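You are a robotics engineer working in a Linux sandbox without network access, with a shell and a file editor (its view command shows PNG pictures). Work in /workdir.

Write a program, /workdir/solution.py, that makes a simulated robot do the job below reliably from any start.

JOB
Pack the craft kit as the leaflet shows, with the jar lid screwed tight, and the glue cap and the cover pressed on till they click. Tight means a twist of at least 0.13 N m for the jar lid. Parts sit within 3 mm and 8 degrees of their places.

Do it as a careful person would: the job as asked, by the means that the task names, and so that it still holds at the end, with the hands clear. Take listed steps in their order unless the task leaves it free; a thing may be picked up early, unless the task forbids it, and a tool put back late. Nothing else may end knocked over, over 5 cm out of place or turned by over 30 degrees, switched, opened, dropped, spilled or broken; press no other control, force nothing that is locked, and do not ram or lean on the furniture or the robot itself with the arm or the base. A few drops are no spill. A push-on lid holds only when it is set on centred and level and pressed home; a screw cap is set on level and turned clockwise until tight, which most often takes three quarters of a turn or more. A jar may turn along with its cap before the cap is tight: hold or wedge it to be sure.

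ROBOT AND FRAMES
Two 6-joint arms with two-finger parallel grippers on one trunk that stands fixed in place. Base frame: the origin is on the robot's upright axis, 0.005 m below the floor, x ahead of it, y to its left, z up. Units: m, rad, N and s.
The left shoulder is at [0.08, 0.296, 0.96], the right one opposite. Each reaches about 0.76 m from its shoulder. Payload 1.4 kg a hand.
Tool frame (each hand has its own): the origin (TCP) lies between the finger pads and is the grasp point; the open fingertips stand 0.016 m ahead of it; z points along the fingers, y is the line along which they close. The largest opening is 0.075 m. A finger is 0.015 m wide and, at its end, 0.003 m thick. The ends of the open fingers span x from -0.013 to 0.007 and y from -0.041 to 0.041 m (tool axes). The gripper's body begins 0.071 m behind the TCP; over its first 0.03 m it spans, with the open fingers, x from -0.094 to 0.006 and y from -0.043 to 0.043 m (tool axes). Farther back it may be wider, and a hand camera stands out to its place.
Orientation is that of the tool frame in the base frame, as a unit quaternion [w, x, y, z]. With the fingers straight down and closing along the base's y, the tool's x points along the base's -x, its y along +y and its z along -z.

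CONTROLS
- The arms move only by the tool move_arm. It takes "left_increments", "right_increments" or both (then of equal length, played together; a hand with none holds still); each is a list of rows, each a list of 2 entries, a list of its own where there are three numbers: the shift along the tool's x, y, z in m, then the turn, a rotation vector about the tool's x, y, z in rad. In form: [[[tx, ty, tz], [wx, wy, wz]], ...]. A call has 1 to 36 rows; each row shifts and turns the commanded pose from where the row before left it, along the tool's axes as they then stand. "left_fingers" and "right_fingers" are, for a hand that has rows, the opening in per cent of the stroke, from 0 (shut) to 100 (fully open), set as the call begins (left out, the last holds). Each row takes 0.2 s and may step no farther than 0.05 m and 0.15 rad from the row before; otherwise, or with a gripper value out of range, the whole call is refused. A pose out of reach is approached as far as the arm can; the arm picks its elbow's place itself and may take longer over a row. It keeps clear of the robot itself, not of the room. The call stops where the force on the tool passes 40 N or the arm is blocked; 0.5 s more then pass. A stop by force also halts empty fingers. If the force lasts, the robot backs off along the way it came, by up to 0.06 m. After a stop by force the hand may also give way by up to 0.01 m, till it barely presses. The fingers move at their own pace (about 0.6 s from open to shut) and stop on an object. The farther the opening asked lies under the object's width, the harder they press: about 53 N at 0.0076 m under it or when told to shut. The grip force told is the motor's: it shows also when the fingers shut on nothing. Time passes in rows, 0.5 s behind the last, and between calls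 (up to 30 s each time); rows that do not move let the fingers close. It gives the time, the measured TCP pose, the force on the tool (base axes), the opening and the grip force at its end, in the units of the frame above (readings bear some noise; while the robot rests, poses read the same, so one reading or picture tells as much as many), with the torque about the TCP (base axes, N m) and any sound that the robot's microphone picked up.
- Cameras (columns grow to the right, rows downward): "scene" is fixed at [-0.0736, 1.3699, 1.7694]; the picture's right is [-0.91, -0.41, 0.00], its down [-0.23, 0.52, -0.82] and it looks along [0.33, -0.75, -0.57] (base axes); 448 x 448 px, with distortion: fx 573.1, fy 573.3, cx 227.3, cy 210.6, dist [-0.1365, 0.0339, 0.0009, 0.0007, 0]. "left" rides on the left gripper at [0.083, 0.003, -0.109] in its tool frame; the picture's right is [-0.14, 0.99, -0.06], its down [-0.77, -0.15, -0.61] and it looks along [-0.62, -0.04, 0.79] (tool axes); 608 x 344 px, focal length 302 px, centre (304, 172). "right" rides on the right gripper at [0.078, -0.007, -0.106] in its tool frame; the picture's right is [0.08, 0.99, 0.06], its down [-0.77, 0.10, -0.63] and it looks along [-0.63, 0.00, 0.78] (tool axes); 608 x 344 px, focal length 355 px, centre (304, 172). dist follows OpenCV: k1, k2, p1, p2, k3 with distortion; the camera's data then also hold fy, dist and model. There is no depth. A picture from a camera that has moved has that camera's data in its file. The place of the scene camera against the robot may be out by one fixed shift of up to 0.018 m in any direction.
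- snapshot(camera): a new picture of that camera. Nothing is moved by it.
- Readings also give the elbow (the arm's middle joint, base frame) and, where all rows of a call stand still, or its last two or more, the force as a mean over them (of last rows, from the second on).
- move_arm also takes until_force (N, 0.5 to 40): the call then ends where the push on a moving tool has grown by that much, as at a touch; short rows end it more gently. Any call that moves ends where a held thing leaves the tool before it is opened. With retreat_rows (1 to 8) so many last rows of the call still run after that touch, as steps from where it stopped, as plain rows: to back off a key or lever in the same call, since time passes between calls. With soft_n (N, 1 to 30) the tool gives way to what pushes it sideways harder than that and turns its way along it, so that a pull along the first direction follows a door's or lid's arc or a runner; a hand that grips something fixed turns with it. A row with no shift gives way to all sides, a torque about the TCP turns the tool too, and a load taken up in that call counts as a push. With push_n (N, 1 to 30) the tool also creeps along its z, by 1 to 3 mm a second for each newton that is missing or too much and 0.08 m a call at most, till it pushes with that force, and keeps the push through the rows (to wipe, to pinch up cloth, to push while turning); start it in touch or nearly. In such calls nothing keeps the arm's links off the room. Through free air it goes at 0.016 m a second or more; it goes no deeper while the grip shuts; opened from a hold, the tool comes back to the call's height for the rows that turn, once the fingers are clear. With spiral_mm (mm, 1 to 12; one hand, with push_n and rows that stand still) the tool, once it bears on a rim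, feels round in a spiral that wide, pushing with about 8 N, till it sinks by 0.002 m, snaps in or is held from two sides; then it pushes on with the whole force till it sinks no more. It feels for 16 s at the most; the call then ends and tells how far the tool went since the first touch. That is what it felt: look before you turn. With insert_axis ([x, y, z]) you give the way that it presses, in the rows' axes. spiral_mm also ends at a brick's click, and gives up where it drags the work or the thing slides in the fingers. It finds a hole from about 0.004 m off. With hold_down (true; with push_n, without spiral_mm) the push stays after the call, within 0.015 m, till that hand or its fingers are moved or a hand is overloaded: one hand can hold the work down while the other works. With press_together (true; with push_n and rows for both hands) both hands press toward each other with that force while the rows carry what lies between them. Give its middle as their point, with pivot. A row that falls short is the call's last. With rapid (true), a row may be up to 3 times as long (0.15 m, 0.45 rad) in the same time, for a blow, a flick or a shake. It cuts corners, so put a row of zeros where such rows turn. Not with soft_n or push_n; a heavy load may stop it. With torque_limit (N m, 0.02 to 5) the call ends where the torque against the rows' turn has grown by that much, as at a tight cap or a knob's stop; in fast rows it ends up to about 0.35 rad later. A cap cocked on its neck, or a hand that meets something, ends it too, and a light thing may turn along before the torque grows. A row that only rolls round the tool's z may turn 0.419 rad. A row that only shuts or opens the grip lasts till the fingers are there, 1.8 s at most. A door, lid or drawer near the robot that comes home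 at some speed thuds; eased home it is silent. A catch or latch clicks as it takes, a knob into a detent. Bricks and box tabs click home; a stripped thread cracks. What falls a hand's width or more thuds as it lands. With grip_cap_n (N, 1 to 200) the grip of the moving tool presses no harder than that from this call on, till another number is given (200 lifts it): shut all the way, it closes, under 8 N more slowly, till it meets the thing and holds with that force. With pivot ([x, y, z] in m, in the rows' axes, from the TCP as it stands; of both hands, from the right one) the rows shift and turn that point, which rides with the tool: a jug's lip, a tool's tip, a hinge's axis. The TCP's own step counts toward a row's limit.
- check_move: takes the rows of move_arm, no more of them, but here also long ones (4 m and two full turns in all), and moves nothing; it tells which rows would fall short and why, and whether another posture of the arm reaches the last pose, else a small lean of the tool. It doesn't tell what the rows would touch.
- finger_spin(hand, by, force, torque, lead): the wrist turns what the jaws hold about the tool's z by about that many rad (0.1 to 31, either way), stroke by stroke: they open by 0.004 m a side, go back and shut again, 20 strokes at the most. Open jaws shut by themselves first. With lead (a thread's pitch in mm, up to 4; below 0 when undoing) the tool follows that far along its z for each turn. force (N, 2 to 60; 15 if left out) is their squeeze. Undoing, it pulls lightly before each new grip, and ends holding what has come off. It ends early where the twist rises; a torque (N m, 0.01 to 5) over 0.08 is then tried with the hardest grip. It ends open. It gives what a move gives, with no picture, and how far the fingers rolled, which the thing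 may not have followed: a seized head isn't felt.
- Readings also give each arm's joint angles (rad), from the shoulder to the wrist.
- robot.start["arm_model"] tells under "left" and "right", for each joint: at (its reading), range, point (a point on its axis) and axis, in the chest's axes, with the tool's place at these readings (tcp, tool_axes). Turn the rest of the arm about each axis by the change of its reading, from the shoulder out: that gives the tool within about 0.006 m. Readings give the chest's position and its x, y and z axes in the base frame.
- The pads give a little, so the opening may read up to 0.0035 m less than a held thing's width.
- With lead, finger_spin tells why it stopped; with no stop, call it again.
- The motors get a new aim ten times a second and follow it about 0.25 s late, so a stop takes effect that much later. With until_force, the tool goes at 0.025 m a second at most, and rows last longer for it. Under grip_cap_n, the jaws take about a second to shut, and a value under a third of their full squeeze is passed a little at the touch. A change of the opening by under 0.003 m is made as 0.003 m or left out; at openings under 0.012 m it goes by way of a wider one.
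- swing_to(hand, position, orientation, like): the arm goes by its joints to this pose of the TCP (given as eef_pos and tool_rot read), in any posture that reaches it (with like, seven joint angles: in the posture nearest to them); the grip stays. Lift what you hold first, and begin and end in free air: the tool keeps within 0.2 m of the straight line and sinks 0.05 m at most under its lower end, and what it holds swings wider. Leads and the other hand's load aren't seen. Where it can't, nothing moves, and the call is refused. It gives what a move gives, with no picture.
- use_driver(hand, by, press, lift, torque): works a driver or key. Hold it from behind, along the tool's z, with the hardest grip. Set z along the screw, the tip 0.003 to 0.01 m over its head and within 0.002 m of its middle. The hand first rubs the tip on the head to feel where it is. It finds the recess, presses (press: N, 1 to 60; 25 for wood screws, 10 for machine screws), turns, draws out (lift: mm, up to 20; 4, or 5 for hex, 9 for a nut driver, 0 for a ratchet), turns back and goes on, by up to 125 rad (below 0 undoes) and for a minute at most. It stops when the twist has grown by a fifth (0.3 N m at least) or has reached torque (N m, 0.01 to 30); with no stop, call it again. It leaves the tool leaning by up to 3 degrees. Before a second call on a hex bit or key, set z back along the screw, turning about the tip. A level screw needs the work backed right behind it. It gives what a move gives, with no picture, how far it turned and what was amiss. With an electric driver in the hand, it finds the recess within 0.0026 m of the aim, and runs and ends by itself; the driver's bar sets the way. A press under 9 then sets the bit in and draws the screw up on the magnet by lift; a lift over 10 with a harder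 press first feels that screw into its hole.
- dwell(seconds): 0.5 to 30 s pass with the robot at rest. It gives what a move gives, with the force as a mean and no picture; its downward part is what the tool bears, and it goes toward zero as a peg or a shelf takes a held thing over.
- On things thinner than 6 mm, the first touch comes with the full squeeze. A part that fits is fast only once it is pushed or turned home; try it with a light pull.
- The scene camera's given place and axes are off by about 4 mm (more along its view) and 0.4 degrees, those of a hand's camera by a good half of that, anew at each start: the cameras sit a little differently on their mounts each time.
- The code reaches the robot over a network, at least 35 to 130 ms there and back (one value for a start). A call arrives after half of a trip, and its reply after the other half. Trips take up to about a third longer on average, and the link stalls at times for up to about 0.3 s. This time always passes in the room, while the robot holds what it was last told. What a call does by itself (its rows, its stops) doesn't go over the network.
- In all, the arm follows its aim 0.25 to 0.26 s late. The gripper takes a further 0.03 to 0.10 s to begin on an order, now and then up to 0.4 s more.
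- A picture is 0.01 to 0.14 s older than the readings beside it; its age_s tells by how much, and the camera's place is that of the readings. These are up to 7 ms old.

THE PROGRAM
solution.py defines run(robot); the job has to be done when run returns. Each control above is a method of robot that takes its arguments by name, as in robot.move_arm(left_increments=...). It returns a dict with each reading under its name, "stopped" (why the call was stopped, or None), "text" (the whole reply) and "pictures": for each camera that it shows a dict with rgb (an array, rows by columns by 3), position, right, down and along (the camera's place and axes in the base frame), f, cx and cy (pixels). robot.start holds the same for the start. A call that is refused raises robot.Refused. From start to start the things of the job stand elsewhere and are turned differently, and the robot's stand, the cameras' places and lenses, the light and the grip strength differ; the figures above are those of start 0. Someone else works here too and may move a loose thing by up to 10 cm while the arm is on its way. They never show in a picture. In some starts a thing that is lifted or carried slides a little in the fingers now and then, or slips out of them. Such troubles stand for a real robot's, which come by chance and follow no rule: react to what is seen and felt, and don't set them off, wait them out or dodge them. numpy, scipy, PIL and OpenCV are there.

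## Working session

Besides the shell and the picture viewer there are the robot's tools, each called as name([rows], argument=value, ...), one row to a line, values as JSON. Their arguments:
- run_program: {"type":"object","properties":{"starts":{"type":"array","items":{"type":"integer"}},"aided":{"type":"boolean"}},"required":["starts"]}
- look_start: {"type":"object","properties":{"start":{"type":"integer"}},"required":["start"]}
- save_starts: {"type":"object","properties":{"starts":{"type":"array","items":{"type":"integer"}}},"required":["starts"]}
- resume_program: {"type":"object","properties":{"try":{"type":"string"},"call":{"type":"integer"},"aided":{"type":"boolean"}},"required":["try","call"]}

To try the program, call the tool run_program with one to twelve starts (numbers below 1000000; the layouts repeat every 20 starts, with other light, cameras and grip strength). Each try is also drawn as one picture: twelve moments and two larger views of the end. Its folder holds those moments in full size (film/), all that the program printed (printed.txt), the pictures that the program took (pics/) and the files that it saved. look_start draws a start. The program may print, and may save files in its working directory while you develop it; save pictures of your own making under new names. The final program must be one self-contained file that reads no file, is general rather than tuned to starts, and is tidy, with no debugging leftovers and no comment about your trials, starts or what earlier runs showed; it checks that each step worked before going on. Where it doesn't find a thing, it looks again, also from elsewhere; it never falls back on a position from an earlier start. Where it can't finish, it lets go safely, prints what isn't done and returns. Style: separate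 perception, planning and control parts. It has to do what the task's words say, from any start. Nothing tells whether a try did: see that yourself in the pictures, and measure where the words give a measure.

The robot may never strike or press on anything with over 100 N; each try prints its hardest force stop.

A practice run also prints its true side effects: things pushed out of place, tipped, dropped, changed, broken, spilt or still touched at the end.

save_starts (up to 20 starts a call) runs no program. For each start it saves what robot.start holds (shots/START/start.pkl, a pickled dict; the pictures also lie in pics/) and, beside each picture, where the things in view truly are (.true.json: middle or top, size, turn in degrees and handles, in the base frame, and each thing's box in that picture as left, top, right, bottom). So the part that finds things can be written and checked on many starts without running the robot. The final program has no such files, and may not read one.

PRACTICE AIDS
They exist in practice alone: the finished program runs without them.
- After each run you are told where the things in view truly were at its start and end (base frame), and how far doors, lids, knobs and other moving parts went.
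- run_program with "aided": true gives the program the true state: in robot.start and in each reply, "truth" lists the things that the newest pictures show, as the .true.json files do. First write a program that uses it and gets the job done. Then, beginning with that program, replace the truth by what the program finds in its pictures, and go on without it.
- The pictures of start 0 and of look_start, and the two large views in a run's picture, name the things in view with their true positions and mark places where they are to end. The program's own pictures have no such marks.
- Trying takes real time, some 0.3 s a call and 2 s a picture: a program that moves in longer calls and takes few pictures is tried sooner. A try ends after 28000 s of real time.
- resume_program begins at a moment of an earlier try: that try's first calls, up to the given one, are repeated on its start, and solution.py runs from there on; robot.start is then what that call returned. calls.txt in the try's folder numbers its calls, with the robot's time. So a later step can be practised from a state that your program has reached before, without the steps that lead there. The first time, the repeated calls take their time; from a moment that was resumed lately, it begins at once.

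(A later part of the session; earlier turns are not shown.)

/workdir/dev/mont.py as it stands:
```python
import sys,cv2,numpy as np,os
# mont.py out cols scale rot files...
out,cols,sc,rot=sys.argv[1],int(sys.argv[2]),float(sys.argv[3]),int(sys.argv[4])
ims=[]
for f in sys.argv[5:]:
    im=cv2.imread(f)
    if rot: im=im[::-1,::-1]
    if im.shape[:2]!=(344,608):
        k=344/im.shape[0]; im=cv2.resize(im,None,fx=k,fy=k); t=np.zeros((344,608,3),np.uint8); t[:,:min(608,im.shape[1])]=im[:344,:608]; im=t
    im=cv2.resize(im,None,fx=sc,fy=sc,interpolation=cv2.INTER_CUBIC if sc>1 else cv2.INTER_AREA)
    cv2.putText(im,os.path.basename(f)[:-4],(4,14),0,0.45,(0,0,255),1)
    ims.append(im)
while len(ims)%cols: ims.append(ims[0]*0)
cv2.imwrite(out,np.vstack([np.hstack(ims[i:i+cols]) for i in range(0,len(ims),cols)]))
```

```bash
cd /workdir; sed -n 160,192p src/s5_plan.py; sed -n 212,544p src/s5_plan.py
```

```text
        prisms, table, ways = self.obstacles(self.scene.poses()), self.scene.calibration.table, []
        prisms += [(frame(place), disc(0.1 + part.shape.outline[0] / 2 * MM), part.shape.height * MM)
                   for part, place in self.scene.lost.items()
                   if part in self.scene.missing() and part is not self.scene.held]
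        for height, fold in itertools.product(np.arange(0.08, 0.31, 0.03), (0, 0.25, 0.5)):
            a, b = (self.raised(hand, joints, table + height) for joints in (start, end))
            middle = self.raised(hand, (a + b) / 2 + fold * np.array([0, -1, 1, 0, 0, 0]), table + height)
            path = np.vstack([np.linspace(p, q, 10) for p, q in itertools.pairwise([start, a, middle, b, end])])
            centres, radii = self.balls(hand, path, opening, load)
            room = np.min([self.clearance(centres, radii, prisms), self.arm_clearance(hand, centres, radii),
                           (centres[..., 2] - radii).min(-1) - table], 0)
            gone = np.r_[0, np.cumsum(norm(np.diff(centres[:, 0], axis=0)))]
            need = np.minimum(np.minimum(room[0] + 0.15 * gone, room[-1] + 0.15 * (gone[-1] - gone)) - 0.003, 0.025)
            short = max((need - room).max(), 0)
            ways.append((300 * short + gone[-1] + height + self.trespass(centres, radii).max(), short, path))
        _, short, path = min(ways, key=lambda way: way[0])
        return path, short


class Planner:
    """Chooses which hand takes a part, how, and by way of which resting place."""

    def __init__(self, scene, space):
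        self.scene, self.space = scene, space
        self.failures, self.rounds = [], 0

    def lookouts(self):
        """Hands and postures from which the whole table shows; each round has somewhat different ones."""
        shift = np.array([0.08, 0.025, -0.015, 0, 0.4]) * np.sin(2.1 * self.rounds)
        shift[0] = abs(shift[0])
        self.rounds += 1
        return [(hand, posture(hand, *station)) for hand in HANDS for station in SURVEY + shift]

    def opening(self, hold):
        return min((hold.width + hold.room) * self.scene.size, FULL_OPENING)

    def standoff(self, part, hold, tools):
        """The shift from a grasp to where the fingers are over the part and the camera sees it."""
        way = unit(0.4 * UP - tools[..., :3, 2])
        top = 30 if part is BASE else part.shape.height
        return way / way[..., 2:] * ((top - hold.height) * self.scene.size + 0.015)

    def placing(self, move):
        """The tool pose that has the held part at its goal; one that has slid is levelled as far as that can be."""
        scene, balls = self.scene, self.space.hand_balls(move.hand)
        slid = np.linspace(0, rotvec(scene.in_hand @ move.grasp)[1], 40)
        tools = move.goal @ inverse(scene.in_hand) @ frames(0, turns(1, slid))
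        feet = carried(tools, scene.hull(move.part, scene.in_hand))[..., 2:].min(1)
        tools = moved(tools, UP * (feet[0] - feet))
        joints = scene.calibration.joints_for(move.hand, np.stack([tools, moved(tools, UP * 0.025)]))
        clear = (carried(tools, balls[:, :3])[..., 2] - balls[:, 3]).min(1) > scene.calibration.table + 0.005
        return next(iter(tools[clear & np.isclose(joints, limited(joints, 0.2)).all((0, 2))]), tools[-1])

    def grasps(self, hold):
        """The tool's poses in the part for this hold, and their leans."""
        headings = np.arange(0, 2 * np.pi, np.pi / 8) if hold.across is None else [hold.across - np.pi / 2]
        headings, leans = (a.ravel() for a in np.meshgrid(headings, LEANS))
        axes = tool_axes(headings, leans)
        places = np.r_[hold.at, 0] * self.scene.size - axes @ PAD
        places[:, 2] = hold.height * self.scene.size - (axes[:, 2] @ TIP_CORNERS.T).min(1)
        return frames(places, axes), leans

    def effort(self, hand, tools, shifts, opening, part, pose, others, reserve=0.15):
        """What it costs to stand at each tool pose on the part, and at its shifts; infinite where that can't be.

        reserve is how much the elbow stays bent, for later corrections.
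        """
        space = self.space
        joints = self.scene.calibration.joints_for(hand, np.stack([tools] + [moved(tools, s) for s in shifts], -3))
        slack = np.minimum(joints - JOINT_LIMITS[0] - [0, 0, reserve, 0, 0, 0], JOINT_LIMITS[1] - joints).min(-2)
        able, cost = (slack > 0.03).all(-1), np.full(tools.shape[:-2], np.inf)
        if able.any():
            joints, slack = joints[able], slack[able]
            centres, radii = space.balls(hand, joints, opening)
            fingers, things = np.arange(len(radii)) < 2 * len(FINGER_BALLS), space.obstacles(others)
            body, sizes = centres[..., ~fingers, :], radii[~fingers]
            rooms = np.min([space.clearance(body, sizes, things),
                            space.clearance(centres[..., fingers, :], radii[fingers], things),
                            space.clearance(body, sizes, space.obstacles({part: pose})),
                            space.arm_clearance(hand, centres, radii),
                            (body[..., 2] - sizes).min(-1) - self.scene.calibration.table], 2)
            strain = np.maximum(0.2 - slack, 0).sum(1) + np.square(joints[:, 0, 4:]) @ [0.8, 0.05]
            tight = 60 * np.maximum(0.008 - rooms.min(0), 0) + 80 * np.maximum(0.012 - rooms[0], 0)
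            tight[rooms.min(0) <= 0] = np.inf
            veiled = space.clearance(carried(tools[able], LINE_OF_SIGHT), 0.004, things) < 0
            cost[able] = strain + tight + veiled + space.trespass(centres, radii).max(1)
        for failed_hand, tool in self.failures:
            alike = (norm((tools - tool)[..., :3, 3]) < 0.03) & (norm((tools - tool)[..., :3, 0]) < 0.45)
            cost += 0.6 * alike * (failed_hand == hand)
        return cost

    def blindness(self, hand, tools, base):
        """A cost for tool poses from which little of the base shows."""
        points = apply(base, spots(range(-110, 111, 20), range(-66, 67, 22), 17) * self.scene.size)
        seen = carried(np.linalg.inv(tools @ self.scene.calibration.mounts[hand]), points)
        share = (np.abs(seen[..., :2]) < FIELD_OF_VIEW * seen[..., 2:]).all(-1).mean(-1)
        return np.where(share > 0.05, 8 * np.maximum(0.2 - share, 0), np.inf)

    def options(self, hand, part, hold, pose, others, final=False):
        """For each grasp: its least cost over the part's like-looking turns, and the pose so turned."""
        grasps, leans = self.grasps(hold)
        variants = pose @ frames(0, turns(2, np.arange(0, 6.28, part.period or np.pi / 12)))
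        tools = variants[None] @ grasps[:, None]
        shifts = [self.standoff(part, hold, tools), UP * (0.075 if part is COVER and final else 0.028)]
        cost = self.effort(hand, tools, shifts, self.opening(hold) - 0.008 * final, part, pose, others,
                           reserve=0.3 if final else 0.15)
        if final:
            cost += self.blindness(hand, moved(tools, shifts[1]), pose @ frame(-part.seat * self.scene.size))
        most = {LID: 0, CAP: 0.25, COVER: 0.7}.get(part, 0.5) if final else np.inf
        lean_cost = np.where(np.abs(leans) > most, np.inf, (1.5 if final else 0.3) * leans**2 - np.minimum(leans, 0))
        lean_cost += 5 * np.maximum(leans - (0.5 if final else 0.86), 0)
        return cost.min(1) + lean_cost + hold.handicap * (1 if final else 0.25), variants[cost.argmin(1)]

    def _others(self, part, on_base=False):
        under = (BASE, CARRIER.get(part)) if on_base else ()
        return {other: pose for other, pose in self.scene.poses().items() if other is not part and other not in under}

    def table_of(self, part, pose, final=False, others=None):
        """The options of each hand and hold for the part at this pose; final means that the pose is its seat."""
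        others = self._others(part, self.scene.on_base(pose)) if others is None else others
        holds = [BY_THE_ROLL] if part is BASE and ROLL in self.scene.seated else part.holds
        return {(hand, hold): self.options(hand, part, hold, pose, others, final)
                for hand in HANDS for hold in holds if norm((pose[:3, 3] - ROOT[hand])[:2]) < 0.8}

    def link(self, part, picks, puts, final=False):
        """The cheapest move that two tables of options have in common, if any."""
        best = None
        for hand, hold in (key for key in picks if key in puts):
            cost = picks[hand, hold][0] + puts[hand, hold][0]
            k = cost.argmin()
            if cost[k] < (best.cost if best else np.inf):
                best = Move(cost[k], part, hand, hold, self.grasps(hold)[0][k], picks[hand, hold][1][k],
                            puts[hand, hold][1][k], "seat" if final else "slide" if part is BASE else "relay")
        return best

    def resting_places(self, part, base, keep_clear):
        """Free poses on the table, the handiest first, each with a cost."""
        scene, start = self.scene, self.scene.loose[part]
        places = table_grid(WORK_AREA, 0.025, scene.calibration.table).reshape(-1, 3)
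        places = places[(beyond(self.space.table_planes, places) < 0) & (places[:, 0] > 0.27)]
        steps = yaw_of(start) + np.arange(0, part.period - 0.01 if part.period else 0.1, np.pi / 6)
        places, yaws = np.repeat(places, len(steps), 0), np.tile(steps, len(places))
        rims = posed(np.vstack([part.shape.rim, part.shape.rim / 2]) * scene.size, places, yaws)
        room = self.space.clearance(rims, 0.0, self.space.obstacles(self._others(part)))
        if keep_clear is not None:
            room = np.minimum(room, beyond(keep_clear, rims).min(1) - 0.005)
        reach = {hand: norm((places - ROOT[hand])[:, :2]) for hand in HANDS}
        cost = 1.2 * norm(places - start[:3, 3]) + 12 * np.maximum(0.045 - room, 0)
        cost += 0.1 * np.abs(wrap(yaws - yaw_of(start), part.period or 1))
        for end, weight in ((start, 1.5), (scene.seat(part, base), 5)):
            cost += weight * np.min([np.maximum(np.maximum(reach[hand], norm((end[:3, 3] - ROOT[hand])[:2])), 0.43) +
                                     np.maximum(0.3 - reach[hand], 0) + 0.3 * np.maximum(reach[hand] - 0.43, 0) - 0.43
                                     for hand in HANDS], 0)
        cost[(room < 0.018) | (beyond(self.space.table_planes, rims).max(1) > 0.005)] = np.inf
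        while cost.min(initial=np.inf) < np.inf:
            k = cost.argmin()
            yield cost[k], upright(*places[k], yaws[k])
            cost[(norm(places - places[k]) < 0.04) & (yaws == yaws[k])] = np.inf

    def relay(self, part, picks, puts, base=None, keep_clear=None):
        """The first move of the cheapest way to the seat that leads over one resting place or several."""
        places, rests, best = self.resting_places(part, base, keep_clear), [], None
        for count, good_enough in ((12, 2.5), (24, 3.5), (90, 0)):
            rests += [(0.8 + 0.5 * cost, self.table_of(part, pose)) for cost, pose in itertools.islice(places, count)]
            to_go = collections.defaultdict(lambda: np.inf, {key: cost for key, (cost, _) in puts.items()})
            for _ in range(3):
                tolls = [toll + min([(cost + to_go[key]).min() for key, (cost, _) in rest.items()] +
                                    [np.inf if keep_clear is None else 5]) for toll, rest in rests]
                for toll, (_, rest) in zip(tolls, rests):
                    to_go.update({key: np.minimum(to_go[key], cost + toll) for key, (cost, _) in rest.items()})
            for toll, (_, rest) in zip(tolls, rests):
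                move = self.link(part, picks, rest)
                if move and move.cost + toll < (best.cost if best else np.inf):
                    best = move._replace(cost=move.cost + toll)
            if best and best.cost < good_enough:
                break
        return best

    def rightings(self, part, pose):
        """The options for giving a fallen part its quarter turn on the spot.

        Where the hand would come too near the table, the part is let go a little early or high, and settles by itself.
        """
        size, shape, others, options = self.scene.size, part.righted.shape, self._others(part), {}
        early = np.linspace(0, 0.5, 4)[:, None]
        axes = turns(2, np.arange(0, 6.28, np.pi / 12)) @ turns(1, early * np.arctan(shape.outline[0] / shape.height))
        turned = frames(0, axes) @ inverse(shape.laid_over(size))
        turned = moved(turned, -UP * carried(turned, part.shape.hull * size)[..., 2:].min(-2))
        for hand, hold in itertools.product(HANDS, part.holds):
            grasps = self.grasps(hold)[0][:, None, None]
            balls = np.vstack([self.space.hand_balls(hand) + [0, 0, 0, 0.011], np.c_[TIP_CORNERS, [0.004] * 2]])
            drop = (balls[:, 3] - carried(turned @ grasps, balls[:, :3])[..., 2]).max(-1, initial=0)
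            goals, low = frames(pose[:3, 3] + UP * drop[..., None], np.eye(3)) @ turned, drop < 0.014
            tools, cost = (goals @ grasps)[low], np.where(low, 3 * early**2 + 200 * drop, np.inf)
            shifts = [self.standoff(part.righted, hold, tools), UP * 0.028]
            cost[low] += self.effort(hand, tools, shifts, self.opening(hold), part.righted, pose, others)
            cost, goals = cost.reshape(len(grasps), -1), goals.reshape(len(grasps), -1, 4, 4)
            options[hand, hold] = cost.min(1), goals[np.arange(len(grasps)), cost.argmin(1)]
        return options

    def toward_upright(self, part):
        """The next move that rights a fallen part, or lays it where that can be done."""
        start = self.scene.loose[part]
        picks = self.table_of(part, start)
        moves = [self.scene.flat(start) and self.link(part, picks, self.rightings(part, start))]
        for toll, pose in itertools.islice(self.resting_places(part, None, None), 48):
            rest = self.table_of(part, pose)
            first = self.link(part, picks, rest)
            second = first and self.link(part, rest, self.rightings(part, pose))
            moves.append(second and first._replace(cost=first.cost + second.cost + 0.8 + 0.5 * toll))
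        return cheapest(moves) or self.make_room(part) or self.drag(part)

    def touches(self, part, start, pull):
        """Where the fingertips may bear on a part for this pull, each with a cost.

        They catch best just past an edge. On the flat top they may slip, and near its front they would tip the part.
        """
        size, height, ahead, places = self.scene.size, part.shape.height, unit(pull), []
        if part in (BOTTLE, JAR):
            return []
        if part is BASE:
            return [(apply(start, np.r_[other.seat[:2], 16] * size), 0) for other in (STAMP, BOTTLE, JAR)]
        backs = -np.sign(ahead @ start[:3, :2]) * start[:3, :2] if part.period else -ahead[:, None]
        for back, width in zip(backs.T, (HANDLE if part is COVER else part.shape).outline):
            places += [(start[:3, 3] + (UP * height + (width / 2 + past) * back) * size, cost)
                       for past, cost in ((7, 0), (4, 0.5), (3, 0.9), (-2, 3), (-10, 3.1), (-16, 3.3))
                       if back @ ahead < -0.5 and (past > 0 or width + past > 0.5 * height + norm(pull) / size)]
        return places

    def drag(self, part, others=None):
        """The cheapest way to draw a part into easier reach with the closed fingertips on top of it."""
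        scene, moves = self.scene, []
        start, others = scene.poses()[part], self._others(part) if others is None else others
        swing, lean, roll = (a.ravel() for a in np.meshgrid(*DRAG_ATTITUDES))
        for hand in HANDS:
            away = (start[:3, 3] - ROOT[hand]) * [1, 1, 0]
            ahead = unit(away) * np.sign(0.3 - norm(away))
            axes = tool_axes(np.arctan2(away[1], away[0]) + swing, lean, roll)
            corners = np.einsum("nij,nj->ni", axes, TIP_CORNERS[(axes[:, 2] @ TIP_CORNERS.T).argmin(1)])
            for angle, length in itertools.product((0, -0.4, 0.4, -0.8, 0.8), (0.08, 0.05, 0.03, 0.014)):
                pull = length * rot(UP * angle) @ ahead
                rims = apply(start, part.shape.rim * scene.size) + np.linspace(0.3, 1, 5)[:, None, None] * pull
                if (self.space.clearance(rims, 0.0, self.space.obstacles(others)).min() < 0.012 or
                        beyond(self.space.table_planes, rims).max() > 0.02):
                    continue
                for touch, risk in self.touches(part, start, pull):
                    tools = frames(touch - corners, axes)
                    cost = self.effort(hand, tools, [UP * 0.025, pull], 0, part, start, others, reserve=0.06)
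                    cost += risk * (0.6 + 10 * length) + np.abs(lean) + 0.1 * np.abs(roll) + 2 * angle**2 - 10 * length
                    if cost.min() < np.inf:
                        moves.append(Move(5 + cost.min(), part, hand, None, inverse(start) @ tools[cost.argmin()],
                                          start, shifted(start, pull), "drag"))
        return cheapest(moves)

    def toward_seat(self, part):
        """The next move that gets the part to its seat, or nearer to that."""
        picks = self.table_of(part, self.scene.loose[part])
        puts = self.table_of(part, self.scene.seat(part), True)
        hides_the_kit = part is COVER and not self.scene.flat(self.scene.loose[part])
        moves = [None if hides_the_kit else self.link(part, picks, puts, True)]
        if not moves[0] or moves[0].cost > 1.2:
            moves.append(self.link(part, picks, picks) and self.relay(part, picks, puts))
        distance = min(norm((self.scene.loose[part][:3, 3] - ROOT[hand])[:2]) for hand in HANDS)
        if all(not move or move.cost > 6 for move in moves) and not 0.22 < distance < 0.5:
            moves.append(self.drag(part))
        return cheapest(moves) or self.make_room(part)

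    def out_of_the_way(self, part, keep_clear, base=None):
        puts = self.table_of(part, self.scene.seat(part, base), True, {})
        return self.relay(part, self.table_of(part, self.scene.loose[part]), puts, base, keep_clear)

    def make_room(self, part):
        """Moves a neighbour away that keeps the hands from the part."""
        pose = self.scene.poses()[part]
        for other in sorted(self.scene.loose, key=lambda other: norm((self.scene.loose[other] - pose)[:3, 3])):
            rest = {p: at for p, at in self._others(part).items() if p is not other}
            picks = self.table_of(part, pose, others=rest)
            wish = other is not part and (self.link(part, picks, picks) or self.drag(part, rest))
            if wish:
                palm = apply(wish.start @ wish.grasp, np.vstack([HAND_BALLS[:, :3], CAMERA]))
                planes = hull_planes(np.vstack([palm, pose[:3, 3] + ring(0.025, 0)])) - [0, 0, 0.015]
                move = other in self.in_the_way(planes) and self.out_of_the_way(other, planes)
                if move:
                    return move
        return None

    def workable(self, base):
        """Whether a hand could seat every part that is still to go in, with the base at this pose."""
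        return all(any(np.isfinite(cost).any() for cost, _ in
                       self.table_of(part, self.scene.seat(part, base), True, {}).values())
                   for part in PARTS[::-1] if part not in self.scene.seated)

    def swept(self, goal):
        return hull_planes(np.vstack([self.scene.hull(BASE, pose) for pose in (self.scene.calibration.base, goal)]))

    def in_the_way(self, planes):
        return [part for part, pose in self.scene.loose.items()
                if beyond(planes, self.scene.hull(part, pose)).min() < 0.011]

    def base_goal(self):
        """The pose for the base that brings its seats within easy reach for the least shifting of things."""
        scene, start, ranked = self.scene, self.scene.calibration.base, []
        parts = [part for part in PARTS if part not in scene.seated]
        roots = np.array([ROOT[hand][:2] for hand in HANDS])[:, None]
        fetch = norm(np.array([scene.loose.get(part, start)[:2, 3] for part in parts]) - roots)
        for dx, dy, turn in itertools.product(np.arange(-0.3, 0.05, 0.02), np.arange(-0.24, 0.25, 0.02),
                                              (0, -0.22, 0.22, -0.45, 0.45)):
            goal = nudged(start, np.r_[dx, dy, 0, UP * turn])
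            rim = apply(goal, BASE.shape.rim * scene.size)
            reach = norm(apply(goal, np.array([part.seat for part in parts]) * scene.size)[:, :2] - roots)
            if rim[:, 0].min() < 0.25 or (LID in parts and reach[:, parts.index(LID)].min() > 0.44):
                continue
            leans = np.maximum(np.stack([np.maximum(reach, fetch), reach]) - 0.45, 0).min(1) / 0.22
            cost = np.minimum(np.where(leans[0] < 0.48, 2 * leans[0]**2, 9), 1 + 2 * leans[1]**2).sum()
            cost += 40 * max(reach[fetch[:, -1].argmin(), -1] - 0.47, 0)  # the cover is too big to hand over
            cost += 100 * max(beyond(self.space.table_planes, rim).max() - 0.015, 0)
            cost += sum(3 if part is COVER else 1 for part in self.in_the_way(self.swept(goal)))
            ranked.append((cost + 4 * np.hypot(dx, dy) + abs(turn) + 0.6 * (norm([dx, dy, turn]) > 0.01), goal))
        ranked.sort(key=lambda entry: entry[0])
        return next((goal for _, goal in ranked[:80] if self.workable(shifted(goal, (0.01, 0, 0)))), None)

    def toward_base_goal(self, goal):
        """The next move that gets the base to its goal: things in its way go first."""
        planes, start = self.swept(goal), self.scene.calibration.base
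        blockers = self.in_the_way(planes)
        for part in sorted(blockers, key=lambda part: -part.shape.outline[1]):
            move = self.out_of_the_way(part, planes, goal)
            if move:
                return move
        if blockers:
            return None
        picks = self.table_of(BASE, start, others={p: at for p, at in self._others(BASE).items()
                                                   if p is not ROLL or p in self.scene.loose})
        for share in (1, 0.5):
            puts = self.table_of(BASE, nudged(start, share * twist_between(start, goal)), others=self.scene.loose)
            move = self.link(BASE, picks, puts)
            if move:
                return move
        return self.drag(BASE) or self.make_room(BASE)

    def stroke(self):
        """The longest and easiest clockwise stroke on the jar's lid."""
        seat, hold, step, moves = self.scene.seat(LID), LID.holds[0]._replace(height=4), np.pi / 12, []
        grasp = self.grasps(hold)[0][LEANS == 0][0]
        poses = seat @ frames(0, turns(2, -step * np.arange(33)))
        for hand in HANDS:
            cost = self.effort(hand, poses @ grasp, [UP * 0.03], self.opening(hold), LID, seat, self._others(LID, True))
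            moves += [Move(cost[k:k + n + 1].max() - n * step, LID, hand, hold, grasp, poses[k], poses[k + n], "screw")
                      for k in range(24) for n in range(2, 9)]
        return cheapest(move for move in moves if move.cost < np.inf)

    def next_move(self, part):
        """What to do next for this part. The base is brought within easy reach first."""
        scene, base = self.scene, self.scene.calibration.base
        if part is LID and part in scene.seated:
            return self.stroke() or self.drag(BASE)
        if scene.stance(part).righted:
            return self.toward_upright(scene.stance(part))
        if not scene.seated or not self.workable(base):
            goal = self.base_goal()
            move = goal is not None and not np.allclose(goal, base) and self.toward_base_goal(goal)
            if move:
                return move
        return self.toward_seat(part)
```

```bash
cd /workdir && ls runs/073_start397/pics/*.png | sed 's/.*\///; s/.png//' | tail -42 | tr '\n' ' '; python dev/mont.py v/a.png 4 0.66 1 $(ls runs/073_start397/pics/*.png | tail -34 | head -13) $(ls runs/073_start397/pics/*.png | tail -3)
```

```text
204_right 206_right 208_right 210_right 217_right 219_right 221_right 224_right 226_right 229_right 232_right 234_right 238_right 240_right 243_right 246_right 248_right 253_right 256_right 259_left 262_left 264_left 266_left 268_left 270_left 272_left 274_left 278_right 280_right 282_right 284_right 286_right 288_right 290_right 292_right 295_right 297_right 300_right 302_right 304_right 311_right 314_right 
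```

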